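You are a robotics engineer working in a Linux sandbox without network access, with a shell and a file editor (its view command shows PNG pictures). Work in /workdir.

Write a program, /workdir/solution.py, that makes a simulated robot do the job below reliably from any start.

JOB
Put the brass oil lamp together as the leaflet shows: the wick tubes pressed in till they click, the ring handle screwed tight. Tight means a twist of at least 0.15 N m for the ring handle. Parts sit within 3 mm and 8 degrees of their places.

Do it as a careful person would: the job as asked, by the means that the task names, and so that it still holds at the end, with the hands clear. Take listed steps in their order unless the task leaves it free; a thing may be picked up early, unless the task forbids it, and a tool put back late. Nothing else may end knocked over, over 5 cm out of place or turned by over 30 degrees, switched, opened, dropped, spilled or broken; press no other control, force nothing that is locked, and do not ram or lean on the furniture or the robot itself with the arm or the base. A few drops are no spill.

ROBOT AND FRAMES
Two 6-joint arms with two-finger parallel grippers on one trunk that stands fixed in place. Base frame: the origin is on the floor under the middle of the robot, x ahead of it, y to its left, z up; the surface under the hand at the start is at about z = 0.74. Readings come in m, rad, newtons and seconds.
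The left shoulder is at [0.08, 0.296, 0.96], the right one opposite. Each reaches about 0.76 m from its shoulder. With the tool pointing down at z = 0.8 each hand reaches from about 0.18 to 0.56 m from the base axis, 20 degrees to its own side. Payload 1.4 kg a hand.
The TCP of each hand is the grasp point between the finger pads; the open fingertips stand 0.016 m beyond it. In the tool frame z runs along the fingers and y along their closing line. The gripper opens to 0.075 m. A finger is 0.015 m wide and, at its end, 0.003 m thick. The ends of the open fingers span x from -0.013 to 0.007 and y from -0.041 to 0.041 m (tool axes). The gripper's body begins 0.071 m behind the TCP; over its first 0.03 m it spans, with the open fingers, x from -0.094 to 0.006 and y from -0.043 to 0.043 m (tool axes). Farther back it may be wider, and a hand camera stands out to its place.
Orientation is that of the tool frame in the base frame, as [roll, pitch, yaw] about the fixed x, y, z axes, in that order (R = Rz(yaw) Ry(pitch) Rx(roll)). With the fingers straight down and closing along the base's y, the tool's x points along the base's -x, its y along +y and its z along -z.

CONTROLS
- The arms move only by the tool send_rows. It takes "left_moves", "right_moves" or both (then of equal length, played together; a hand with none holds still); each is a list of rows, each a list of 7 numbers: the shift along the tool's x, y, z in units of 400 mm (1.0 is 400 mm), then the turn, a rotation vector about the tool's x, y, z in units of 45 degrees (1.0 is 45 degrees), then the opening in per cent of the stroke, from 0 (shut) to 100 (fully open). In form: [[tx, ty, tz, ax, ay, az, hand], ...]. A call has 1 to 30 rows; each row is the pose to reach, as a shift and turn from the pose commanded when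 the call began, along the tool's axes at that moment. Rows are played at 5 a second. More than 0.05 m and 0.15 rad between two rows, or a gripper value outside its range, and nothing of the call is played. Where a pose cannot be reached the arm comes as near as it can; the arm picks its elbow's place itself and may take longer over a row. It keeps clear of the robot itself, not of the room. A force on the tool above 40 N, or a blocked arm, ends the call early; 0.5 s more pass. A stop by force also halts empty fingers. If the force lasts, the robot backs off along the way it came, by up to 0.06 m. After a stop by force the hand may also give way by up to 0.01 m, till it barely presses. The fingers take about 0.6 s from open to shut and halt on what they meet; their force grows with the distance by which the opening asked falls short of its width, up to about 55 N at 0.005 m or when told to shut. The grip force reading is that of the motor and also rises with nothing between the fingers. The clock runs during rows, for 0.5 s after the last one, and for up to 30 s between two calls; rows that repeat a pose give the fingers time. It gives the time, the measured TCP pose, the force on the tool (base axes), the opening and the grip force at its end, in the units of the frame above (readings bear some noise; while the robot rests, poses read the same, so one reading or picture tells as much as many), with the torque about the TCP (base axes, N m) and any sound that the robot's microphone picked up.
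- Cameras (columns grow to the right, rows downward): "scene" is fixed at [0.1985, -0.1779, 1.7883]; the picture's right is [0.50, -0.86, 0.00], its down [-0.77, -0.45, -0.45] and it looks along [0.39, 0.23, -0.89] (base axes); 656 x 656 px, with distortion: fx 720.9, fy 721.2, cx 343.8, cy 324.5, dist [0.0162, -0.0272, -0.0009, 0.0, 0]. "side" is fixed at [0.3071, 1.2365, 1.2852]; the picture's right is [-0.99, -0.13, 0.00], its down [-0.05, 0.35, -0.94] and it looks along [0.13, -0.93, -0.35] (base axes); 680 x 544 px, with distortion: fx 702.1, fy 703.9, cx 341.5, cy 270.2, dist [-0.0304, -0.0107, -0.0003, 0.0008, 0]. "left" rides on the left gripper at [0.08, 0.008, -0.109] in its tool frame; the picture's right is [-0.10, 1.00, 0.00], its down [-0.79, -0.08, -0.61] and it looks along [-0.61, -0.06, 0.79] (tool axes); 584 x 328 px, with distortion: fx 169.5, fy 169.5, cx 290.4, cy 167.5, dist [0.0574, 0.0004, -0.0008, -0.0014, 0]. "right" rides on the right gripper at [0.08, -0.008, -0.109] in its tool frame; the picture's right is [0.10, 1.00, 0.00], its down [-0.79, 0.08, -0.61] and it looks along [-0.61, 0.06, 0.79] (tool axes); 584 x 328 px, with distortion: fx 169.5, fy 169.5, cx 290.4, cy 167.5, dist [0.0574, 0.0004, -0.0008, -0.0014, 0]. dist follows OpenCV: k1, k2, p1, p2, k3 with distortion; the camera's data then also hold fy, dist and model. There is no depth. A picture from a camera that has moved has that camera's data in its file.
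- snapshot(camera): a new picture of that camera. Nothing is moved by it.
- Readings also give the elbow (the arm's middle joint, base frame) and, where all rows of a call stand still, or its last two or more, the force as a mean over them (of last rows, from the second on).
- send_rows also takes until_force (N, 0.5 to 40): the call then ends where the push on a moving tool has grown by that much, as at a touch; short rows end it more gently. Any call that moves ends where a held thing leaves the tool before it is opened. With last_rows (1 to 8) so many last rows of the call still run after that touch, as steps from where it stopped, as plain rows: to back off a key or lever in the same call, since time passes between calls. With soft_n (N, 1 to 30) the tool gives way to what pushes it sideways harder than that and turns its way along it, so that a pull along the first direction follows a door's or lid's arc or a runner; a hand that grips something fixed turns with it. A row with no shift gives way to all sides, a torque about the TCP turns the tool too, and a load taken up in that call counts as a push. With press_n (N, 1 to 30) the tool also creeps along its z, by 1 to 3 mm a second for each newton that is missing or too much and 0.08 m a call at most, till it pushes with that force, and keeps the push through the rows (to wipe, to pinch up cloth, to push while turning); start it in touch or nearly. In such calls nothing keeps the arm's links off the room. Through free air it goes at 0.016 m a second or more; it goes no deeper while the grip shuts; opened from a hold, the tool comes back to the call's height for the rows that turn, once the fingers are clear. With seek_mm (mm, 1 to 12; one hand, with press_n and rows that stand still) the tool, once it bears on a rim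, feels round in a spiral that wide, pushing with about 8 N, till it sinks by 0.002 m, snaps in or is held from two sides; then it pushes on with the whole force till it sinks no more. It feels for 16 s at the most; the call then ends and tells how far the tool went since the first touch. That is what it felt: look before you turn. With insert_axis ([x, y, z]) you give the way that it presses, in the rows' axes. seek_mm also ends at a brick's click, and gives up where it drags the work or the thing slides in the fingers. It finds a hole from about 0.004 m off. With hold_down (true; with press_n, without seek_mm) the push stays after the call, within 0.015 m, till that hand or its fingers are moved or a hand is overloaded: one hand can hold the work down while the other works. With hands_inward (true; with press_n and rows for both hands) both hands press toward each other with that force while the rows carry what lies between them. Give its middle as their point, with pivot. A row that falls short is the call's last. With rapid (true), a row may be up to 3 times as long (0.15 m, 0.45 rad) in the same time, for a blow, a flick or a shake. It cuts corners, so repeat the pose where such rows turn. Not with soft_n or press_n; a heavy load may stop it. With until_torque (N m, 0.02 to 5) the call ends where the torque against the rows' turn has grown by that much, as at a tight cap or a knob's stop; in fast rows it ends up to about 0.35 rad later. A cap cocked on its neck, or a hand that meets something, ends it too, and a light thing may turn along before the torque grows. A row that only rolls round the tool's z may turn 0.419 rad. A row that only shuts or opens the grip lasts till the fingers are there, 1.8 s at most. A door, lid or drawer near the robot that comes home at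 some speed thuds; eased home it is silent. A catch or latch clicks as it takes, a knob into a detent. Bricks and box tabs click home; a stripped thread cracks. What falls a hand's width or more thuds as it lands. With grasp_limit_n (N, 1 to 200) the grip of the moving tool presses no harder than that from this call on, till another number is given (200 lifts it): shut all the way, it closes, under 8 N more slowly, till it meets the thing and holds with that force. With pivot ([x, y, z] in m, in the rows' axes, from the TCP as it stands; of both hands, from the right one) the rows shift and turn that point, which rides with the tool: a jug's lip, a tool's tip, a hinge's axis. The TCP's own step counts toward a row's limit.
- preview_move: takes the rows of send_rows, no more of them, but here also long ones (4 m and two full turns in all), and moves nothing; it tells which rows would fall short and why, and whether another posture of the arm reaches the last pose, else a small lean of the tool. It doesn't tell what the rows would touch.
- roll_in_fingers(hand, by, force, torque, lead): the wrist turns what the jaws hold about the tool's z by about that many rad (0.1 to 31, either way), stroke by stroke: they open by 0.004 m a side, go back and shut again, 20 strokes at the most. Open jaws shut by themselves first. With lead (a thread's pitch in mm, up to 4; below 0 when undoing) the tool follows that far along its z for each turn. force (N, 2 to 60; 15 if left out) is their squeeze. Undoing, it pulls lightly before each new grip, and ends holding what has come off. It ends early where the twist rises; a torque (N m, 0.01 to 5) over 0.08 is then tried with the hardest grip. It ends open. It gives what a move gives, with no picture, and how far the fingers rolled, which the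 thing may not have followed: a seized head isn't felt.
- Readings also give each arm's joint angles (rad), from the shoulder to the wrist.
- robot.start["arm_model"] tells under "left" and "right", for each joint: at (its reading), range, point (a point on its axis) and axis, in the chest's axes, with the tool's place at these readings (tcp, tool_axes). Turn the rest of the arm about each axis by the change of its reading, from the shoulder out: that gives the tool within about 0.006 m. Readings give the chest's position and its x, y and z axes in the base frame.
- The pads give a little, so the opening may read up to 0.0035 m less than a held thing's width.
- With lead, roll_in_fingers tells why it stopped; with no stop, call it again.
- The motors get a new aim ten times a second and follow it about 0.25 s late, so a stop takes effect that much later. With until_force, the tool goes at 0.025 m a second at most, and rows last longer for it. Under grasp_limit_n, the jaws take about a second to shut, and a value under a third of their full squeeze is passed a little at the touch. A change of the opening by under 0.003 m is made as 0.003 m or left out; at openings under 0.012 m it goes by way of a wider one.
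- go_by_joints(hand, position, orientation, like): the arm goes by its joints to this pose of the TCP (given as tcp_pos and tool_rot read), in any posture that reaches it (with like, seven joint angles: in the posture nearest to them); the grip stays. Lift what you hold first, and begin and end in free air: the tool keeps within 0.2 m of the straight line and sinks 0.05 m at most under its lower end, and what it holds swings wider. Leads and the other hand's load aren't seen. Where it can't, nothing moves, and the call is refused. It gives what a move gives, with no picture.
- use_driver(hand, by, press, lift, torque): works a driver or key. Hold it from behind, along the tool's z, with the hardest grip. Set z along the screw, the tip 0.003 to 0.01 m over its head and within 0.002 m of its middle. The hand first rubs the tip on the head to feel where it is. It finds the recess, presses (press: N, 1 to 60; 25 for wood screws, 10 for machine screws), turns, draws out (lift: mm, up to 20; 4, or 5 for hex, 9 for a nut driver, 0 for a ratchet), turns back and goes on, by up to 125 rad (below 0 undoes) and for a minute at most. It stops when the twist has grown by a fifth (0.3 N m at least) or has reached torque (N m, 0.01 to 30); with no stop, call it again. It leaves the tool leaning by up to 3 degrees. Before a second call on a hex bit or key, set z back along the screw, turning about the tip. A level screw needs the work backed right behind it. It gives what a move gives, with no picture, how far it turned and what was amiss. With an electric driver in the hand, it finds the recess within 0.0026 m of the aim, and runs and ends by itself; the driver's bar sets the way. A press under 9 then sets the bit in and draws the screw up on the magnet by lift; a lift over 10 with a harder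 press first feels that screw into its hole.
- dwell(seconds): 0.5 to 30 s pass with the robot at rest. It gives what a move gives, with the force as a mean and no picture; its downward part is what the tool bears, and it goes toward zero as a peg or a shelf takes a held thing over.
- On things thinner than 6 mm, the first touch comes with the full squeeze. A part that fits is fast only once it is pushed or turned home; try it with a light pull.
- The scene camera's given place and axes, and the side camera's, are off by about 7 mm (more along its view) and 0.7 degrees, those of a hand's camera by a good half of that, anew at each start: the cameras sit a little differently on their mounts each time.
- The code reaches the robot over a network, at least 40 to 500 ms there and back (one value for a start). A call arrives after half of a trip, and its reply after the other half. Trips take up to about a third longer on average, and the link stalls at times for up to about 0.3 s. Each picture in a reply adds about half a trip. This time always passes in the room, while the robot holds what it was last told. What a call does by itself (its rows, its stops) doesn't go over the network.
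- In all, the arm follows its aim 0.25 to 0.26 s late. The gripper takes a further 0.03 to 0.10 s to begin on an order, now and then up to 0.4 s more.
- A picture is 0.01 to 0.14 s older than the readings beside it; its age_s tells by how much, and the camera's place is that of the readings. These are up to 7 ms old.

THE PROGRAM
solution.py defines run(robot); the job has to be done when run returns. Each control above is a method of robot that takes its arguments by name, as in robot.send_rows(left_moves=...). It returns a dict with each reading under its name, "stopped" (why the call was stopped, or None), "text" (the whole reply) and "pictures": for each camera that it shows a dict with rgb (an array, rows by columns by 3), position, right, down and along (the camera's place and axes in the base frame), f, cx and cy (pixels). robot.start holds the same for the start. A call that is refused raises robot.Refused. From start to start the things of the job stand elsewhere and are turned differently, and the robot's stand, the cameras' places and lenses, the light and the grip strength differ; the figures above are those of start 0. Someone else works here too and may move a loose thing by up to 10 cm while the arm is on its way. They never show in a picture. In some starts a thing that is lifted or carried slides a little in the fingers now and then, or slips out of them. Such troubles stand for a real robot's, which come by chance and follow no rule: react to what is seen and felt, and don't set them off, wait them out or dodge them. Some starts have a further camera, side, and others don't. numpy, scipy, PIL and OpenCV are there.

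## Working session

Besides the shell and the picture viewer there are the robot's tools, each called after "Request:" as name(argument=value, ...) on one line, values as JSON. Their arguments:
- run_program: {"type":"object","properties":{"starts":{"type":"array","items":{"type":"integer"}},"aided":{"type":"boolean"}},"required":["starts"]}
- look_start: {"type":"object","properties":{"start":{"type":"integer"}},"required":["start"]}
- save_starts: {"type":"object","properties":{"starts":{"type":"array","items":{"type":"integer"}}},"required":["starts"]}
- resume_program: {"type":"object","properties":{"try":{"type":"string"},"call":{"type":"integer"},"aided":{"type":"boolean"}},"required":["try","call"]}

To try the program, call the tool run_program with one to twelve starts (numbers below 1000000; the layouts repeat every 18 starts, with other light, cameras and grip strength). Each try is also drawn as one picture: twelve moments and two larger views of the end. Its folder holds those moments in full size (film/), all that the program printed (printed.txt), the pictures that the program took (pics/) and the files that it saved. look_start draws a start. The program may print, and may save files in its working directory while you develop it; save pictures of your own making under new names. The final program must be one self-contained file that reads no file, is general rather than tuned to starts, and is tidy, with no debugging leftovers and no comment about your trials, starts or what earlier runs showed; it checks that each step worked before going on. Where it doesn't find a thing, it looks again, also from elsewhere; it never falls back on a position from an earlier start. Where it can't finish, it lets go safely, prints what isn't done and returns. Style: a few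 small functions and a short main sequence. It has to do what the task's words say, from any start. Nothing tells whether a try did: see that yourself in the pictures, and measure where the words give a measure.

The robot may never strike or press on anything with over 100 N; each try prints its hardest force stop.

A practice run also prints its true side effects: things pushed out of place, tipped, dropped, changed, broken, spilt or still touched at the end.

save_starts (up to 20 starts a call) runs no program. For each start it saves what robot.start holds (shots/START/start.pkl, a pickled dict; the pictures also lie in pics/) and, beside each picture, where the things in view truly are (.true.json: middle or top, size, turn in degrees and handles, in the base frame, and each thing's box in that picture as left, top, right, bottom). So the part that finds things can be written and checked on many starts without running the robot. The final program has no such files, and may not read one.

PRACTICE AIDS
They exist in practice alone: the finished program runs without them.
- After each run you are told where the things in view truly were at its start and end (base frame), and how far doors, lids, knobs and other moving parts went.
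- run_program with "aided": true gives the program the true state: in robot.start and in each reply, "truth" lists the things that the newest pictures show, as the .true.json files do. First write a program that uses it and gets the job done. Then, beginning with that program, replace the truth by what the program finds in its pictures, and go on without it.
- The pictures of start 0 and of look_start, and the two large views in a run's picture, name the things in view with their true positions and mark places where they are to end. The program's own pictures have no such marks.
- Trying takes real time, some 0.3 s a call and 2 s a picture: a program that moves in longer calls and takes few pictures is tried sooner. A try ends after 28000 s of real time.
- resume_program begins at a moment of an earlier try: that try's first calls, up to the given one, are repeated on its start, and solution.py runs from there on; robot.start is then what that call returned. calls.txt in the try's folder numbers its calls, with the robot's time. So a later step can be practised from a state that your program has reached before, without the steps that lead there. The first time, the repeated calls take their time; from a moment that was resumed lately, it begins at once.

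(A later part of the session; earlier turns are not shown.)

```bash
cd /workdir && cat src/0_geometry.py src/1_shapes.py src/2_vision.py
```

```text
"""Put the brass oil lamp together: foot, stem, font, three wick tubes, cover, ring handle.

Outlines of the parts and fingers are matched to the pictures, and a Kalman filter turns the matches
into the places of the parts and the errors of the arms and cameras. Lengths are in metres and
angles in radians, except in the shape tables, which are in millimetres.
"""
from collections import namedtuple
from itertools import product

import cv2
import numpy as np
from scipy.spatial.transform import Rotation

TABLE = 0.74
SIDE = {"left": 1, "right": -1}
PARTNER = {"left": "right", "right": "left"}
RNG = np.random.default_rng(0)
inv, norm, rad = np.linalg.inv, np.linalg.norm, np.radians


class Trouble(Exception):
    """A step did not work."""


# ---------------------------------------------------------------- poses and arm kinematics

def shift(x, y, z):
    xyz = np.stack(np.broadcast_arrays(x, y, z), -1)
    T = np.tile(np.eye(4), xyz.shape[:-1] + (1, 1))
    T[..., :3, 3] = xyz
    return T


def spin(axis, angle):
    T = np.tile(np.eye(4), np.shape(angle) + (1, 1))
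    i, j = (axis + 1) % 3, (axis + 2) % 3
    T[..., i, i] = T[..., j, j] = np.cos(angle)
    T[..., j, i], T[..., i, j] = np.sin(angle), -np.sin(angle)
    return T


def pose(R, position):
    T = shift(*position)
    T[:3, :3] = Rotation.from_matrix(R).as_matrix()
    return T


def motion(x):
    """The pose for a shift x[:3] and a rotation vector x[3:]."""
    T = shift(*x[:3])
    T[:3, :3] = cv2.Rodrigues(np.array(x[3:], float))[0]
    return T


def gap(A, B):
    """Shift and rotation vector from A to B, in A's axes."""
    D = inv(A) @ B
    return np.r_[D[:3, 3], Rotation.from_matrix(D[:3, :3]).as_rotvec()]


def apply(T, X):
    return X @ np.swapaxes(T[..., :3, :3], -1, -2) + T[..., None, :3, 3]


def adjoint(T):
    A = np.kron(np.eye(2), T[:3, :3])
    A[:3, 3:] = np.cross(T[:3, 3], T[:3, :3].T).T
    return A


DOWN = np.diag([-1.0, 1, -1, 1])
FLANGE = DOWN @ shift(0.044, 0, 0.1663)
AXES = (2, 1, 1, 1, 0, 2)
LINKS = (np.eye(4), shift(0.02, 0, 0), shift(0, 0, 0.264) @ spin(1, -np.pi / 2),
         shift(0.245, 0, 0.06) @ spin(1, -np.pi / 2), shift(0, 0, -0.074), np.eye(4))
LOWEST = np.array([-1.9, -1.536, 0.4, -1.536, -1.536, -2.059])
HIGHEST = np.array([1.9, 2.059, 3.054, 1.536, 1.536, 2.059])


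def mount(hand):
    return shift(0.06, 0.3 * SIDE[hand], 0.96)


def chain(base, q):
    """The frames of the six joints and of the tool."""
    frames = [base]
    for k in range(6):
        frames.append(frames[-1] @ LINKS[k] @ spin(AXES[k], q[..., k]))
    return frames[1:] + [frames[-1] @ FLANGE]


def solve(base, T):
    """Joint angles for tool poses; NaN where the arm is too short."""
    W = inv(base) @ T @ inv(FLANGE)
    yaw = np.arctan2(W[..., 1, 3], W[..., 0, 3])
    M = spin(2, -yaw) @ W
    pitch = np.arctan2(M[..., 0, 2], M[..., 2, 2])
    x, z = M[..., 0, 3] - 0.02 + 0.074 * np.sin(pitch), M[..., 2, 3] + 0.074 * np.cos(pitch)
    upper, fore = 0.264, np.hypot(0.245, 0.06)
    with np.errstate(invalid="ignore"):
        bend = np.arccos((x * x + z * z - upper ** 2 - fore ** 2) / (2 * upper * fore))
    shoulder = np.arctan2(x, z) - np.arctan2(fore * np.sin(bend), upper + fore * np.cos(bend))
    elbow = bend + np.arctan2(0.06, 0.245)
    return np.stack([yaw, shoulder, elbow, pitch + np.pi - shoulder - elbow,
                     -np.arcsin(np.clip(M[..., 1, 2], -1, 1)), np.arctan2(M[..., 1, 0], M[..., 1, 1])], -1)


def leeway(q):
    """How far the joints are from their limits."""
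    return np.nan_to_num(np.minimum(q - LOWEST, HIGHEST - q).min(-1), nan=-1)


def torque(F, mass, centre):
    """The torque of a weight about each joint of the frames F."""
    return np.stack([(np.cross(centre - f[..., :3, 3], [0, 0, -9.81 * mass]) * f[..., :3, axis]).sum(-1)
                     for f, axis in zip(F, AXES)], -1)


def weight_torques(q, load):
    """The torques of the hand's own weight and of a load (mass, place in the tool's axes)."""
    F = chain(np.eye(4), q)
    own = torque(F, 0.9, F[4][..., :3, 3] + 0.05 * F[6][..., :3, 2])
    own[..., :4] += torque(F, 0.45, (F[3][..., :3, 3] + F[4][..., :3, 3]) / 2)[..., :4]
    return own, torque(F, load[0], apply(F[6], load[1][None])[..., 0, :])


# ---------------------------------------------------------------- shapes

BRASS, WHITE, DARK = range(3)


def lathe(profile, n=36):
    p = np.array(profile, float)
    p = np.vstack([p[:1]] + [np.linspace(a, b, int(abs(b[1] - a[1]) / 25) + 2)[1:] for a, b in zip(p, p[1:])])
    r, z = p.T[:, :, None] / 1000
    t = np.arange(n) * 2 * np.pi / n
    return np.stack([r * np.cos(t), r * np.sin(t), z + 0 * t], -1)


def pipe(path, radius, n=16):
    """A round bar along a path in the x-z plane."""
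    x, z = np.array(path, float).T[:, :, None] / 1000
    slope = np.arctan2(np.gradient(z, axis=0), np.gradient(x, axis=0))
    t = np.arange(n) * 2 * np.pi / n
    a, b = radius / 1000 * np.cos(t), radius / 1000 * np.sin(t)
    return np.stack([x + a * np.sin(slope), b + 0 * x, z - a * np.cos(slope)], -1)


def block(T, hx, hy, hz, radius=0.0):
    """A solid for collision checks: a box with rounded upright edges, so also a cylinder."""
    return T, np.array([hx, hy, hz, radius])


def drum(radius, bottom, top, T=np.eye(4)):
    return block(T @ shift(0, 0, (bottom + top) / 2000), 0, 0, (top - bottom) / 2000, radius / 1000)


def distance(X, T, size):
    a = abs((X - T[:3, 3]) @ T[:3, :3]) - size[:3]
    out = np.maximum(a, 0)
    side = np.hypot(out[..., 0], out[..., 1]) + np.minimum(np.maximum(a[..., 0], a[..., 1]), 0) - size[3]
    return np.hypot(np.maximum(side, 0), out[..., 2]) + np.minimum(np.maximum(side, a[..., 2]), 0)


class Shape:
    """A mesh made of stacks of rings, and the solids that enclose it."""

    def __init__(self, grids, solids=(), stuff=None):
        self.solids, self.points = solids, np.vstack([g.reshape(-1, 3) for g in grids])
        edges, faces, normals, centres, kinds, self.bands = [], [], [], [], [], []
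        first_point = first_face = 0
        for g, made in zip(grids, stuff or [BRASS] * len(grids)):
            (m, n), h = g.shape[:2], np.roll(g, -1, 1)
            v, f = first_point + np.arange(m * n).reshape(m, n), first_face + np.arange(m * n - n).reshape(-1, n)
            normals.append(np.cross(h[:-1] - g[1:], h[1:] - g[:-1]).reshape(-1, 3))
            centres.append((g[1:] + g[:-1] + h[1:] + h[:-1]).reshape(-1, 3) / 4)
            edges += [np.c_[v[:-1].ravel(), v[1:].ravel()], np.c_[v[1:-1].ravel(), np.roll(v, -1, 1)[1:-1].ravel()]]
            faces += [np.c_[f.ravel(), np.roll(f, 1, 1).ravel()], np.c_[f[:-1].ravel(), f[1:].ravel()]]
            kinds.append(np.full(len(edges[-1]) + len(edges[-2]), made))
            self.bands += [v[i:i + 2].ravel() for i in range(m - 1)]
            first_point, first_face = first_point + m * n, first_face + m * n - n
        self.edges, self.faces, self.kinds = np.vstack(edges), np.vstack(faces), np.concatenate(kinds)
        self.normals = np.vstack(normals) / (norm(np.vstack(normals), axis=1)[:, None] + 1e-15)
        self.offsets = (self.normals * np.vstack(centres)).sum(1)
        self.middle = (self.points.min(0) + self.points.max(0)) * [0, 0.5, 0.5]
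        self.radius = norm(self.points - self.middle, axis=1).max()


def font_shape():
    grids = [lathe([(0, 0), (16.6, 0), (16.5, 2.6), (24.5, 10.8), (30.8, 18.9), (34.1, 27.5), (33.4, 34.5),
                    (31.1, 38.7), (24.6, 42.4), (23, 45.2), (23, 56), (0, 56)])]
    solids = [drum(34, 12, 35), drum(30, 5, 39), drum(23, 0, 56)]
    for socket in SOCKETS:
        turn = socket @ inv(SOCKETS[0])
        grids += [apply(socket, lathe([(0, -26), (3.9, -25.9), (9, -19.5), (9.4, 0), (0, 0)], 24)),
                  apply(turn, pipe([(26, 28.8), (32, 25.5), (38, 22.8), (44, 22), (50, 23.2), (56, 24.9)], 5.2))]
        solids += [drum(9.5, -26, 0, socket), block(turn @ shift(0.045, 0, 0.024), 0.015, 0.005, 0.007)]
    return Shape(grids, solids)


def slab(T, hx, hy, hz, others=()):
    sides = np.linspace([(1, -1), (1, 1), (-1, 1), (-1, -1)], [(1, 1), (-1, 1), (-1, -1), (1, -1)], 6, False, axis=1)
    grid = [np.pad(sides.reshape(-1, 2) * [k * hx, k * hy], ((0, 0), (0, 1)), constant_values=z)
            for k, z in ((0, -hz), (1, -hz), (1, hz), (0, hz))]
    return Shape([apply(T, np.array(grid))], [block(T, hx, hy, hz), *others])


def finger_shape(width):
    grids = []
    for side in (1, -1):
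        g = np.array([[(front, 0, z), (front, thick, z), (back, thick / 2, z), (back, 0, z)]
                      for z, front, back, thick in FINGER]) / 1000 + [0, width / 2, 0]
        g = np.r_[[0 * g[0] + g[0].mean(0)], g, [0 * g[0] + g[-1].mean(0)]]
        grids.append((g * [1, side, 1])[:, ::side])
    body = [[(-44 + 51 * k * x, 55 * k * y, z) for x, y in ((1, -1), (1, 1), (-1, 1), (-1, -1))]
            for k, z in ((0, -100), (1, -100), (1, -53), (0, -53))]
    return Shape(grids + [np.array(body) / 1000], stuff=[DARK] * 3)


def hand_balls(width):
    """Spheres (x, y, z, radius) that fill the gripper and its camera, in the tool's axes."""
    balls = [(x, side * (width * 500 + thick / 2), z, thick / 2) for z, front, back, thick in FINGER
             for x in np.linspace(front - thick / 2, back + thick / 2, 4) for side in (1, -1)]
    balls += [(x, y, z, 14) for x in (-5, -31, -57, -83) for y in (-36, -12, 12, 36) for z in (-68, -90)]
    balls += [(-44, 0, -120, 36), (-44, 0, -160, 38), (-5, 0, -117, 14), (20, 0, -117, 12), (42, 0, -117, 12),
              (62, 0, -117, 12), (85, 0, -115, 22)]
    return np.array(balls) / 1000


def arm_balls(frames, balls):
    """Centres and radii of spheres round the tool and the arm, for the frames of its joints."""
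    elbow, wrist = frames[2][..., None, :3, 3], frames[3][..., None, :3, 3]
    links = [apply(frames[4], np.array([[0.035, 0, 0], [0.07, 0, 0]])),
             elbow + (wrist - elbow) * np.linspace(0, 1, 7)[:, None]]
    return np.concatenate([apply(frames[6], balls[:, :3])] + links, -2), np.r_[balls[:, 3], [0.04] * 9]


FINGER = [(-58, 7, -94, 24), (-46, 7, -62, 20.8), (-34, 7, -40.3, 15.9), (-20, 7, -31.5, 9.9), (-8, 7, -23.8, 6),
          (0, 7, -19, 4.7), (8, 7, -12.2, 3.2), (14, 7, -6.8, 2.1), (16, 4.2, -4.6, 1.5)]  # z, front, back, thickness
PLATFORM = block(shift(0, 0, 0.76), 0.15, 0.45, 0.1)
UNSEEN = block(shift(0.6, 0, TABLE + 0.1), 0.42, 0.8, 0.1)  # where parts may be till they are found
UPPER_ARM = block(shift(0, 0, 0.1), 0, 0, 0.19, 0.055)
SOCKETS = spin(2, rad([0, 120, 240])) @ shift(0.0603, 0, 0.046)
FACE = spin(0, rad(-30)) @ shift(0, 0, 0.153)  # of the leaflet, from the middle of its front edge
HALF_STEM = [(0, 0), (15, 0), (15, 8), (10.9, 10.6), (10.3, 16), (13.4, 24.7), (15.2, 31.5)]
LOOP = [(21.2 * np.sin(t), 40.5 - 21.1 * np.cos(t)) for t in np.linspace(0, 2 * np.pi, 41)]
WICK = [lathe([(0, 27), (3.2, 27), (3.2, 36), (2, 38), (0, 38)], 16)]
SHAPES = {
    "foot": Shape([lathe([(0, 0), (57, 0), (57, 4.8), (56.6, 8.4), (47.3, 12.2), (34.6, 16.4), (21.4, 22.2),
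                          (14.7, 28.4), (16.6, 31.5), (17, 34.8), (3.9, 35), (3.9, 192), (3, 194), (0, 194)], 60)],
                  [drum(57, 0, 14), drum(36, 0, 24), drum(17, 0, 35), drum(4, 0, 194)]),
    "stem": Shape([lathe(HALF_STEM + [(r, 70 - z) for r, z in HALF_STEM[::-1]])], [drum(15.5, 0, 70)]),
    "font": font_shape(),
    "tube": Shape([lathe([(0, 0), (4.6, 0), (5.1, 10.3), (8.85, 10.3), (8.85, 22.4), (4.3, 27.7), (0, 27.7)], 24)]
                  + WICK,
                  [drum(5, 0, 38), drum(9, 11, 26)], [BRASS, WHITE]),
    "cover": Shape([lathe([(0, 0), (24.6, 0), (24.6, 8.7), (22.7, 12.7), (19.4, 15.6), (11.5, 18.8), (8.8, 21.2),
                           (8.8, 25), (0, 25)])], [drum(25, 0, 15), drum(12, 0, 25)]),
    "ring": Shape([lathe([(0, 0), (11, 0), (10.8, 14), (6, 20.4), (0, 20.4)], 24), pipe(LOOP, 3.9)],
                  [drum(11, 0, 18), drum(26, -4.5, 4.5, shift(0, 0, 0.0405) @ spin(0, np.pi / 2))]),
    "board": slab(shift(0, 0, 0.009), 0.075, 0.05, 0.009),
    "leaflet": slab(FACE, 0.21, 0.003, 0.153,
                    [block(FACE, 0.22, 0.012, 0.16), block(shift(0, 0.1, 0), 0.215, 0.1, 0.006)]),
}
BOARD = SHAPES["board"].solids[0]


def kind(name):
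    return name.split()[0]


def shape_of(name):
    return SHAPES[kind(name)]


# ---------------------------------------------------------------- matching outlines to a picture

class Picture:
    FINE = 3  # masks have this many cells for each pixel

    def __init__(self, data):
        self.data, rgb = data, data["rgb"].astype(np.float32)
        self.size = np.array(rgb.shape[1::-1])
        self.pose = pose(np.array([data["right"], data["down"], data["along"]]).T, data["position"])
        few = rgb[::3, ::3].reshape(-1, 3)
        level = few.mean(1)
        grey = (np.ptp(few, axis=1) < 0.3 * level + 4) & (level > 30) & (level < 240)
        cast = np.median(few[grey] / level[grey, None], 0) if grey.any() else np.ones(3, np.float32)
        self.rgb = np.where(rgb.min(2, keepdims=True) > 250, rgb, rgb / cast)
        r, g, b = cv2.split(cv2.GaussianBlur(self.rgb, (0, 0), 0.5))
        self.colour = (0.6 * r + 0.4 * g - b) / (np.minimum(r, 200) + 12)
        hue = np.clip(((g - b) / (abs(r - b) + 1) - 0.3) / 0.15, 0, 1) * np.clip((r - g + 14) / 8, 0, 1)
        self.brass = np.clip((self.colour - 0.14) / 0.24, 0, 1) * np.maximum(hue, np.clip(self.colour * 10 - 5, 0, 1))
        self.light = (r + g + b) / 3
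        self.layers = np.dstack([self.rgb @ np.float32([0.6, 0.4, -1]), self.rgb.mean(2), self.brass])

    def paper(self):
        """Where there is something light that is printed on."""
        light = ((self.light > 1.45 * np.percentile(self.light, 35)) & (self.colour < 0.2)).astype(np.float32)
        sheet = cv2.morphologyEx(light, cv2.MORPH_CLOSE, disc(30))
        return sheet * np.clip(cv2.blur((sheet - light) * self.brass, (121, 121)) * 50, 0, 1)

    def glare(self, size):
        """Where brass mirrors a lamp: white patches beside it, of that radius at least."""
        white = cv2.morphologyEx((self.light > 225).astype(np.uint8), cv2.MORPH_CLOSE, disc(size))
        return cv2.morphologyEx(white, cv2.MORPH_OPEN, disc(size)) * cv2.dilate(self.brass, disc(4 * size)) > 0.7

    def coarse(self, mask, margin=0):
        """A fine mask as one of pixels, grown by a margin."""
        share = cv2.resize(mask * 255, tuple(self.size), interpolation=cv2.INTER_AREA)
        return cv2.dilate(share, disc(margin)) > 127

    def erase(self, where, brass=0):
        self.layers[..., 2] = self.brass = np.where(where, brass, self.brass).astype(np.float32)

    def discount(self, board):
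        """Where the wooden board is, only what is yellower than its wood counts as brass."""
        inside = self.coarse(board)
        if inside.sum() > 50:
            wood = min(np.percentile(self.colour[inside], 40), 0.45)
            self.erase(self.coarse(board, 4), self.brass * np.clip((self.colour - wood - 0.04) / 0.12, 0, 1))

    def pixels(self, Y):
        """Where points given in the camera's axes show."""
        d = self.data
        x, y = (np.clip(Y[..., k] / np.maximum(Y[..., 2], 1e-3), -3, 3) for k in (0, 1))
        r2 = np.minimum(x * x + y * y, (self.size[0] / d["f"]) ** 2 * 0.36)
        k1, k2, p1, p2 = d["dist"][:4]
        g = 1 + k1 * r2 + k2 * r2 * r2
        return np.stack([d["f"] * (x * g + 2 * p1 * x * y + p2 * (r2 + 2 * x * x)) + d["cx"],
                         d["fy"] * (y * g + p1 * (r2 + 2 * y * y) + 2 * p2 * x * y) + d["cy"]], -1)

    def flow(self, A, X):
        """How the pixels of a body's points move with each of its six small motions."""
        Y = apply(A, X)
        J = np.stack([(self.pixels(Y + 1e-5 * e) - self.pixels(Y)) * 1e5 for e in A[:3, :3].T], -1)
        return np.concatenate([J, np.cross(X[:, None], J)], -1)

    def blank(self):
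        return np.zeros(self.size[::-1] * self.FINE, np.uint8)

    def draw(self, mask, shape, A):
        Y = apply(A, shape.points)
        U = np.round(((self.pixels(Y) + 0.5) * self.FINE - 0.5) * 8).astype(np.int32)
        for band in shape.bands:
            ahead = band[Y[band, 2] > 0.02]
            if len(ahead) > 2:
                cv2.fillConvexPoly(mask, cv2.convexHull(U[ahead]), 1, 8, 3)
        return mask

    def draw_balls(self, mask, Y, radii):
        t = np.arange(12) * np.pi / 6
        for centre, radius in zip(Y, radii):
            if centre[2] > radius + 0.01:
                rim = centre + radius * np.c_[np.cos(t), np.sin(t), 0 * t] @ np.linalg.svd([centre])[2][::-1]
                cv2.fillConvexPoly(mask, (self.pixels(rim) * self.FINE).astype(np.int32), 1)

    def outline(self, shape, A, hidden):
        """Points of the shape's outline that `hidden` leaves free: place, pixel, normal, stuff."""
        facing = shape.normals @ inv(A)[:3, 3] - shape.offsets
        k = np.flatnonzero(facing[shape.faces[:, 0]] * facing[shape.faces[:, 1]] < 0)
        ends = apply(A, shape.points[shape.edges[k]])
        along = np.diff(self.pixels(ends), axis=1)[:, 0]
        count = (norm(along, axis=1) / 1.5 + k * 0.618 % 1).astype(int) * (ends[..., 2].min(1) > 0.05)
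        i = np.repeat(np.arange(len(k)), count)
        t = ((np.arange(len(i)) - (np.cumsum(count) - count)[i] + 0.5) / count[i])[:, None]
        X = shape.points[shape.edges[k[i], 0]] * (1 - t) + shape.points[shape.edges[k[i], 1]] * t
        u, n = self.pixels(apply(A, X)), along[i, ::-1] * [1, -1] / norm(along[i], axis=1)[:, None]
        outward = self.pixels(apply(A, X + 1e-4 * shape.normals[shape.faces[k[i]]].sum(1))) - u
        n *= np.sign((outward * n).sum(1))[:, None]
        free, own = ((u > 3) & (u < self.size - 4)).all(1), self.draw(self.blank(), shape, A)
        for mask, step in (own, 0.9), (own, 2.2), (hidden, -1), (hidden, 0.9), (hidden, 2.2):
            cell = np.clip(((u + n * step + 0.5) * self.FINE).astype(int), 0, self.size * self.FINE - 1)
            free &= mask[cell[:, 1], cell[:, 0]] == 0
        kinds = shape.kinds[k[i]]
        free &= (kinds == BRASS) | (kinds == DARK) & (X[:, 2] > np.where(X[:, 0] > 0, -0.045, -0.03))
        return X[free], u[free], n[free], kinds[free]

    def likeness(self, shape, A, hidden):
        """How much more brass there is within a shape than round it, and how light its white parts are."""
        own, seen = self.draw(self.blank(), shape, A), ~self.coarse(hidden)
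        inside, around = self.coarse(own) & seen, self.coarse(own, 4) & ~self.coarse(own, 1) & seen
        if inside.sum() < max(20, 0.04 * own.sum()) or not around.any():
            return 0.0
        bonus = 0.0
        if WHITE in shape.kinds:
            inside &= ~self.coarse(self.draw(self.blank(), Shape(WICK), A))
            u = self.pixels(apply(A, np.array([[[0, 0, 0.032], [0, 0, 0.034]]])))
            bonus = np.clip(sample(self.light, u).max() / np.median(self.light[around]) - 1, 0, 0.4) / 2 - 0.15
            bonus -= 0.2 * sample(self.brass, u).min()
        return self.brass[inside].sum() / (inside.sum() + 1) - self.brass[around].mean() + bonus

    def edges(self, u, n, kinds, reach):
        """How far out along each normal an edge of that stuff lies, and whether one was found."""
        s = np.arange(-reach - 2.5, reach + 2.6, 0.5)
        yellow, light, brass = np.moveaxis(sample(self.layers, u[:, None] + n[:, None] * s[:, None]), -1, 0)
        steps = np.stack([yellow[:, :-2] - yellow[:, 2:], 0.7 * (light[:, :-2] - light[:, 2:])], -1)
        kinds, s = kinds[:, None], s[5:-5]
        strength = np.hypot(np.maximum(steps[..., 0], 0) * (kinds != DARK), steps[..., 1])
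        mid, fall = strength[:, 4:-4], steps[:, 4:-4, 1]
        inner, outer = np.maximum(brass[:, 1:-9], brass[:, 3:-7]), np.minimum(brass[:, 9:-1], brass[:, 10:])
        bright = (light[:, 3:-7] > 1.3 * light[:, 9:-1]) & (fall > 10)
        shiny = 0.5 * bright * (outer < 0.2) * (light[:, 3:-7] > 200)
        fitting = np.where(kinds == DARK, (fall < -2) * (inner < 0.5) * 50 / (light[:, 2:-8] + 20),
                           np.maximum(np.clip((inner - outer - 0.35) / 0.4, 0, 1), shiny))
        peak = (mid >= strength[:, 3:-5]) & (mid > strength[:, 5:-3]) & (mid > np.where(kinds == DARK, 2, 4))
        score = peak * fitting * mid ** 0.3 * np.exp(-0.5 * (s / reach) ** 2)
        best, rows = score.argmax(1), np.arange(len(u))
        near = steps[rows[:, None], best[:, None] + np.arange(1, 8)]
        weight = (near * near[:, 3:4]).sum(2)
        weight = np.maximum(weight - 0.35 * weight[:, 3:4], 0)
        return s[best] + weight @ np.arange(-1.5, 2, 0.5) / (weight.sum(1) + 1e-9), score[rows, best] > 0

    def search(self, u, n, J):
        """Random search for the deviation (in standard units) that lays an outline round brass."""
        mean, spread = np.zeros(6), np.eye(6) * 1.7
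        for tries in (3000, 800, 600, 600, 400, 400, 400):
            x = RNG.multivariate_normal(mean, spread, tries)
            blur = float(np.clip(np.sqrt(np.einsum("pam,mn,pan->p", J, spread, J).mean()) / 6, 0.6, 3))
            brass, U = cv2.GaussianBlur(self.brass, (0, 0), blur), u + np.tensordot(x, J, (1, 2))
            score = (sample(brass, U - n * (blur + 0.7)) - sample(brass, U + n * (blur + 0.7))).mean(1)
            top = x[np.argsort(0.004 * (x * x).sum(1) - score)[:30]]
            mean = top[:10].mean(0)
            spread = (top - mean).T @ (top - mean) / 26 + 0.14 * spread
        return mean

    def match(self, shape, A, L, hidden):
        """Fit a shape expected at A @ motion(L @ z), z being standard normal. Returns z, the information
        about it, the share of the outline that lies on edges and the number of its points in view."""
        z, bias, information, share = np.zeros(6), 0.0, np.zeros((6, 6)), 0.0
        for reach in (None, 3, 2, 1.5, 1.5):
            B = A @ motion(L @ z)
            X, u, n, kinds = self.outline(shape, B, hidden)
            if len(u) < 14:
                return z, 0 * information, 0.0, 0
            J = self.flow(B, X) @ L
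            if reach is None:
                some = RNG.permutation(np.flatnonzero(kinds == BRASS))[:120]
                if len(some) > 8 and np.sqrt((J ** 2).sum((1, 2)).mean()) > 1.2:
                    z = self.search(u[some], n[some], J[some])
                continue
            d, found = self.edges(u, n, kinds, reach)
            H, step = np.c_[np.einsum("pa,pam->pm", n, J), np.full(len(u), 0.15)], np.zeros(7)
            for _ in range(5):
                miss = d - 0.15 * bias - H @ step
                w = found / (1 + (miss / (0.3 * reach)) ** 2) / (0.35 + len(u) / 300)
                S = H.T @ (H * w[:, None])
                step = np.linalg.solve(S + np.eye(7), H.T @ (w * (d - 0.15 * bias)) - np.r_[z, bias])
            z, bias, share = z + step[:6], bias + step[6], (found & (abs(miss) < 0.8)).mean()
            information = S[:6, :6] - np.outer(S[6, :6], S[6, :6]) / (S[6, 6] + 1)
        return z, information, share, len(u)


def disc(radius):
    return cv2.getStructuringElement(cv2.MORPH_ELLIPSE, (2 * round(radius) + 1,) * 2)


def lookup(image, U):
    cell = np.clip(U + 0.5, 0, np.array(image.shape[::-1]) - 1).astype(int)
    return image[cell[..., 1], cell[..., 0]]


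def sample(image, U):
    return cv2.remap(image, U.astype(np.float32), None, cv2.INTER_LINEAR, borderMode=cv2.BORDER_REPLICATE)
```

```bash
cd /workdir && cat src/3_filter.py src/4_finding.py
```

```text
# ---------------------------------------------------------------- what is where

def spread(*deviations):
    """A square root of the covariance for shifts in millimetres and turns in degrees."""
    return np.diag(np.r_[np.array(deviations[:3]) / 1000, rad(deviations[3:])])


def root(covariance):
    values, vectors = np.linalg.eigh(covariance)
    return vectors * np.sqrt(np.maximum(values, 1e-14))


class Belief:
    """A Kalman filter over a tree of frames (arm bases, tools, cameras, parts) and the joints' errors."""
    WOBBLE = spread(0.7, 0.7, 0.7, 0.15, 0.15, 0.15)

    def __init__(self, readings):
        self.trace = []#DEV
        self.parent, self.local, self.slots, self.P = {}, {}, {}, np.zeros((0, 0))
        self.joints, self.read, self.width, self.errors, self.parts = {}, {}, {}, {}, []
        self.given, self.load = {}, {hand: (0.0, np.zeros(3)) for hand in SIDE}
        self.unknown, self.table, self.spot = [UNSEEN], None, None
        for hand, side in SIDE.items():
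            self.put(hand + " base", mount(hand), spread(9, 6, 5, 0.5, 0.5, 0.5))
            self.put(hand, np.eye(4), self.WOBBLE, hand + " arm")
            self.errors |= {hand + " offset": np.zeros(6), hand + " sag": np.array([0, 0, 0, 0.012, 0.019, 0])}
            self.reset(hand + " offset", np.diag([12, 15, 15, 45, 25, 35]) / 1000)
            self.reset(hand + " sag", np.diag([0, 2, 3, 8, 8, 8]) / 1000)
            self.follow(hand, readings)
            self.given[hand] = inv(self.read[hand]) @ Picture(readings["pictures"][hand]).pose
            self.put(hand + " camera", self.given[hand], spread(2.5, 2.5, 4.5, 0.3, 0.3, 0.3), hand)
        self.put("scene camera", Picture(readings["pictures"]["scene"]).pose, spread(5, 5, 10, 0.5, 0.5, 0.5))

    def reset(self, name, L):
        if name not in self.slots:
            self.slots[name] = slice(len(self.P), len(self.P) + 6)
            self.P = np.pad(self.P, (0, 6))
        self.P[self.slots[name]] = self.P[:, self.slots[name]] = 0
        self.loosen(name, L)

    def loosen(self, name, L):
        self.P[self.slots[name], self.slots[name]] += L @ L.T

    def put(self, name, T, L, parent=None):
        self.parent[name], self.local[name] = parent, T
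        self.reset(name, L)

    def follow(self, hand, readings):
        """Take in an arm's readings; what was learnt about its wobble fades as its posture changes."""
        a, side = readings[hand + "_joint angles"], SIDE[hand]
        q = np.array([-side * a[0], a[1], a[3], a[4], side * (a[5] - np.pi / 2), side * a[6]])
        keep = np.exp(-norm(q - self.joints.get(hand, q)) / 0.8)
        self.joints[hand], self.width[hand] = q, readings[hand + "_grip_width"]
        self.read[hand] = pose(Rotation.from_euler("xyz", readings[hand + "_tool_rot"]).as_matrix(),
                               readings[hand + "_tcp_pos"])
        self.local[hand] = motion(keep * gap(np.eye(4), self.local[hand]))
        self.P[self.slots[hand]] *= keep
        self.P[:, self.slots[hand]] *= keep
        self.loosen(hand, np.sqrt(1 - keep ** 2) * self.WOBBLE)

    def bent(self, hand, q):
        return self.errors[hand + " offset"] + self.errors[hand + " sag"] * sum(weight_torques(q, self.load[hand]))

    def frames(self, hand, q):
        """Where the links truly are when the joints read q."""
        return chain(self.local[hand + " base"], q + self.bent(hand, q))

    def aim(self, hand, T):
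        """What the joints read when the tool truly is at T."""
        q = solve(self.local[hand + " base"], T @ inv(self.local[hand]))
        return q - self.bent(hand, q)

    def locate(self, name):
        """A frame's pose, and its motion in the room for each unit of the filter's state."""
        if name is None:
            return np.eye(4), np.zeros((6, len(self.P)))
        if name.endswith(" arm"):
            hand = name.split()[0]
            q, G = self.joints[hand], self.locate(hand + " base")[1]
            F = self.frames(hand, q)
            axes = np.stack([adjoint(f)[:, 3 + k] for f, k in zip(F, AXES)], 1)
            G[:, self.slots[hand + " offset"]] = axes
            G[:, self.slots[hand + " sag"]] = axes * sum(weight_torques(q, self.load[hand]))
            return F[6] @ inv(chain(mount(hand), q)[6]) @ self.read[hand], G
        T, G = self.locate(self.parent[name])
        T = T @ self.local[name]
        G[:, self.slots[name]] += adjoint(T)
        return T, G

    def __getitem__(self, name):
        return self.locate(name)[0]

    def relation(self, name, other):
        """A frame's pose in another one, and how the state moves it along its own axes."""
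        (T, G), (U, H) = self.locate(name), self.locate(other)
        return inv(U) @ T, adjoint(inv(T)) @ (G - H)

    def attach(self, name, parent):
        """From now on the part moves with that frame."""
        F = np.eye(len(self.P))
        self.local[name], F[self.slots[name]] = self.relation(name, parent)
        self.parent[name], self.P = parent, F @ self.P @ F.T

    def correct(self, H, miss):
        """Take in that H @ state equals `miss`, with noise of size one."""
        gain = self.P @ H.T @ inv(H @ self.P @ H.T + np.eye(len(H)))
        self.P -= gain @ H @ self.P
        self.P = (self.P + self.P.T) / 2
        for name, slot in self.slots.items():
            if name in self.errors:
                self.errors[name] = self.errors[name] + gain[slot] @ miss
            else:
                self.local[name] = self.local[name] @ motion(gain[slot] @ miss)

    def constrain(self, name, other, point, direction, distance, tolerance):
        """Take in how far a point of a part lies along a direction of another frame."""
        A, H = self.relation(name, other)
        d = A[:3, :3].T @ direction
        miss = distance - (A[:3, :3] @ point + A[:3, 3]) @ direction
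        self.correct(np.r_[d, np.cross(point, d)][None] @ H / tolerance, np.array([miss / tolerance]))

    def add(self, name, T, L):
        self.put(name, T, L)
        self.parts.append(name)

    def shape(self, name):
        return finger_shape(self.width[name]) if name in SIDE else shape_of(name)

    def cover(self, camera, picture, but):
        """A mask of what the arms and the other parts cover in a picture."""
        mask, view = picture.blank(), inv(self[camera + " camera"])
        for name in {*self.parts, *SIDE} - {but, "board", "leaflet"}:
            picture.draw(mask, self.shape(name), view @ self[name])
        for hand in SIDE.keys() - {camera}:
            centres, radii = arm_balls(self.frames(hand, self.joints[hand]), hand_balls(0)[-7:])
            picture.draw_balls(mask, apply(view, centres), radii + 0.005)
        return mask

    def observe(self, name, camera, picture):
        """Match one thing in a picture: True if it is there, False if it is not, None if one can't tell."""
        (A, H), shape = self.relation(name, camera + " camera"), self.shape(name)
        slack = adjoint(shift(*shape.middle)) @ spread(*np.full(3, 0.08 + 0.6 * norm(A[:3, 3])), 0.1, 0.1, 0.1)
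        L = root(H @ self.P @ H.T + slack @ slack.T)
        z, information, share, count = picture.match(shape, A, L, self.cover(camera, picture, name))
        self.trace.append((name, count, share, norm(z)))#DEV
        if share < 0.55 or norm(z) > 6:
            return False if count > 30 else None
        W = root(information)
        miss = np.linalg.lstsq(W, z + information @ z, rcond=1e-6)[0]
        W = W.T @ inv(L)
        whiten = inv(np.linalg.cholesky(np.eye(6) + W @ slack @ slack.T @ W.T))
        self.correct(whiten @ W @ H, whiten @ miss)
        return True

    def take_in(self, camera, picture):
        """Match the fingers and then the things, those that look largest first. Returns the verdicts."""
        eye, verdicts = camera + " camera", {}
        if camera in SIDE:
            self.read[camera] = picture.pose @ inv(self.given[camera])
            if not self.held(camera):
                self.observe(camera, camera, picture)
        places = {name: middle(name, self.relation(name, eye)[0]) for name in self.parts if name != "leaflet"}
        for name in sorted(places, key=lambda name: (name != "board") * norm(places[name]) / shape_of(name).radius):
            if places[name][2] > 0.3 * norm(places[name]):
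                verdicts[name] = self.observe(name, camera, picture)
            if name == "board":
                picture.discount(picture.draw(picture.blank(), shape_of(name), self.relation(name, eye)[0]))
        return verdicts

    def held(self, hand):
        return next((name for name in self.parts if self.parent[name] == hand), None)

    def solids(self, but=()):
        return self.unknown + [(self[name] @ T, size) for name in self.parts if name not in but
                                and self.parent[name] not in SIDE for T, size in shape_of(name).solids]

    def balls(self, hand, width, load):
        balls, name = hand_balls(width), self.held(hand)
        balls[:, 3] += 0.04 * np.maximum(norm(balls[:, [0, 2]], axis=1) - 0.02, 0)
        points = apply(self.local[name], shape_of(name).points[::11]) if load and name else np.zeros((0, 3))
        return np.r_[np.pad(points, ((0, 0), (0, 1))), balls]

    def clearance(self, hand, q, width, solids, load=False, partner=None):
        """The least gap between the arm (with its load) and the room, for each posture."""
        frames = self.frames(hand, q)
        centres, radii = arm_balls(frames, self.balls(hand, width, load))
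        own = centres[..., :-7, :] @ frames[1][..., :3, :3] + inv(frames[1])[..., None, :3, 3]
        least = np.minimum((centres[..., 2] - TABLE - radii).min(-1),
                           (distance(own, *UPPER_ARM) - radii[:-7]).min(-1))
        for T, size in solids + [PLATFORM]:
            least = np.minimum(least, (distance(centres, T, size) - radii).min(-1))
        other = PARTNER[hand]
        for posture in [self.joints[other]] if partner is None else partner:
            others, sizes = arm_balls(self.frames(other, posture), self.balls(other, self.width[other], True))
            squares = (centres ** 2).sum(-1)[..., None] + (others ** 2).sum(-1) - 2 * centres @ others.T
            least = np.minimum(least, (np.sqrt(abs(squares)) - radii[:, None] - sizes).min((-1, -2)))
        return least


# ---------------------------------------------------------------- finding things

def lying(height, tilt, anchor):
    return shift(0, 0, height / 1000) @ spin(0, rad(tilt)) @ shift(0, 0, -anchor / 1000)


RESTS = {  # how a thing rests, the turn after which it looks the same (degrees), the size of its details (mm)
    "leaflet": (np.eye(4), 360, 15),
    "foot": (np.eye(4), 0, 5),
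    "board": (np.eye(4), 180, 7),
    "font": (np.eye(4), 120, 4),
    "ring": (lying(11, 98, 8), 360, 3),
    "cover": (np.eye(4), 0, 3),
    "stem": (np.eye(4), 0, 3),
    "tube": (lying(9, 90, 17), 360, 2.5),
}
TUBES = ["tube 1", "tube 2", "tube 3"]
THINGS = [*RESTS][:-1] + TUBES
PARTS = ["foot", "stem", "font", *TUBES, "cover", "ring"]


def middle(name, T):
    return apply(T, shape_of(name).middle[None])[..., 0, :]


def settled(name, T):
    """The resting pose on the table that a part takes when it is let go at T."""
    rest = RESTS[kind(name)][0]
    x, y = T[:2, 0] if name == "font" else [-T[1, 2], T[0, 2]] if rest[2, 2] < 0.5 else (1, 0)
    turned = spin(2, np.arctan2(y, x)) @ rest
    return shift(*(middle(name, T) - middle(name, turned))[:2], TABLE) @ turned


def from_board(belief, points):
    return distance(points, belief["board"] @ BOARD[0], BOARD[1]) if "board" in belief.parts else points[..., 2]


def propped(belief, name, T):
    """Whether this is a ring that may lean on the board."""
    return name == "ring" and from_board(belief, middle(name, T)) < 0.035


def doubt(belief, name, T, far, turn):
    """How far (mm, degrees) a resting thing may be from the pose T, in its own axes."""
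    height, tilt = (min(far, 8), turn) if propped(belief, name, T) else (0.3, 1) if name == "ring" else (0.2, 0.1)
    return adjoint(inv(T) @ shift(*middle(name, T))) @ spread(far, far, height, tilt, tilt, turn)


def variants(belief, name, T):
    """The poses that are easily taken for T."""
    turns, centre = [np.eye(4)], shift(0, 0, 0.015 if name in TUBES else 0.031)
    if name in TUBES:
        turns.append(spin(0, np.pi))
    if propped(belief, name, T):
        turns = [spin(2, rad(roll)) @ spin(0, rad(tilt)) for roll in range(-60, 91, 30) for tilt in (-20, 0, 20)]
    return T @ centre @ np.array(turns) @ inv(centre)


def refit(belief, name, camera, picture, guess):
    """The score and pose of the best fit of a resting thing near a guess."""
    shape, view, fits = shape_of(name), inv(belief[camera + " camera"]), []
    hidden = belief.cover(camera, picture, name)
    for T in variants(belief, name, guess):
        L = doubt(belief, name, T, 4, 11)
        z, _, share, _ = picture.match(shape, view @ T, L, hidden)
        T = T @ motion(L @ z)
        fits.append(((share + picture.likeness(shape, view @ T, hidden)) / 2, T))
    return max(fits, key=lambda fit: fit[0])


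def table_grid(step):
    x, y = np.mgrid[0.15:1.0:step, -0.7:0.7:step]
    return np.stack([x, y, np.full_like(x, TABLE)], -1)


def guesses(belief, name, camera, picture, near):
    """Scores and poses at which a resting thing's outline runs round its stuff: the best three."""
    shape, (rest, period, detail), eye = shape_of(name), RESTS[kind(name)], belief[camera + " camera"]
    places = table_grid(detail / 1000).reshape(-1, 3)
    if near is None:
        near = eye[:3, 3] + eye[:3, 2] * (eye[2, 3] - TABLE) / max(-eye[2, 2], 0.5)
    else:
        places = places[norm((places - near)[:, :2], axis=1) < 0.14]
    reach = detail / 1000 * picture.data["f"] / norm(near - eye[:3, 3])
    layer = cv2.GaussianBlur(picture.paper() if name == "leaflet" else picture.brass, (0, 0), 0.5 * reach)
    places[from_board(belief, places) < 0.001, 2] += 2 * BOARD[1][2]
    U = picture.pixels(apply(inv(eye), places))
    places, found, best = places[(lookup(layer, U) > 0.15) & ((U > 0) & (U < picture.size)).all(1)], [], []
    for turn in spin(2, np.linspace(0, rad(period), int(12 * period * shape.radius / detail) + 1, False)) @ rest:
        X, _, n, _ = picture.outline(shape, inv(eye) @ shift(*near[:2], TABLE) @ turn, picture.blank())
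        some = RNG.permutation(len(X))[:80]
        U, step = picture.pixels(apply(inv(eye), places[:, None] + apply(turn, X[some]))), 0.7 * reach * n[some]
        scores = (lookup(layer, U - step) - lookup(layer, U + step)).sum(1) / max(len(some), 30)
        found += [(scores[k], shift(*places[k]) @ turn) for k in np.argsort(-scores)[:60]]
    for score, T in sorted(found, key=lambda guess: -guess[0]):
        if len(best) < 3 and all(norm(middle(name, T) - middle(name, U)) > 0.02 for _, U in best):
            best.append((score, T))
    return [guess for guess in best if guess[0] > 0.5 * best[0][0]]


def find(belief, name, camera, picture, last=None):
    """Search a picture for a thing, all over or near its last pose, and take it in if it is there."""
    fits = guesses(belief, name, camera, picture, None if last is None else middle(name, last))
    if name != "leaflet":
        starts = [T for _, T in fits] + ([] if last is None else [last])
        fits = [refit(belief, name, camera, picture, T) for T in starts]
    fits = [(score + 0.15 * (last is not None and norm(middle(name, T) - middle(name, last)) < 0.03), T)
            for score, T in fits if score > (0.2 if name == "leaflet" else 0.57)]
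    belief.trace.append((name, 1, max([f[0] for f in fits], default=0), 0))#DEV
    if fits:
        T = max(fits, key=lambda fit: fit[0])[1]
        belief.add(name, T, doubt(belief, name, T, 20, 8))
        if name != "leaflet":
            belief.observe(name, camera, picture)


def survey(belief, camera, picture, wanted, last=None):
    """Wipe the known things out of a picture and search it for the wanted ones, the large ones first."""
    picture.erase(picture.glare(0.005 * picture.data["f"] / (picture.pose[2, 3] - TABLE)), 1)
    for name in sorted(THINGS, key=lambda name: name not in belief.parts):
        if name in wanted and name not in belief.parts:
            find(belief, name, camera, picture, last)
            if name not in belief.parts and name in PARTS:
                return
        if name in belief.parts:
            mask = picture.draw(picture.blank(), shape_of(name), belief.relation(name, camera + " camera")[0])
            picture.discount(mask) if name == "board" else picture.erase(picture.coarse(mask, 2))


def table_room(belief, picture):
    """Places on the table, and how far round each the scene camera shows table."""
    places, view = table_grid(0.005), inv(belief["scene camera"])
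    level = np.log(cv2.GaussianBlur(picture.light, (0, 0), 1.5) + 10)
    bare = np.uint8((cv2.morphologyEx(level, cv2.MORPH_GRADIENT, disc(2)) < 0.12) & (abs(picture.colour) < 0.15))
    things = np.vstack([apply(view @ belief[name], shape_of(name).points) for name in belief.parts])
    hull = cv2.fillConvexPoly(0 * bare, cv2.convexHull(picture.pixels(things).astype(np.int32)), 1)
    bare = np.pad((bare | cv2.dilate(hull, disc(9)))[1:-1, 1:-1], 1)
    room = cv2.distanceTransform(lookup(bare, picture.pixels(apply(view, places))), cv2.DIST_L2, 5) * 0.005
    return places[::2, ::2].reshape(-1, 3), room[::2, ::2].ravel()
```

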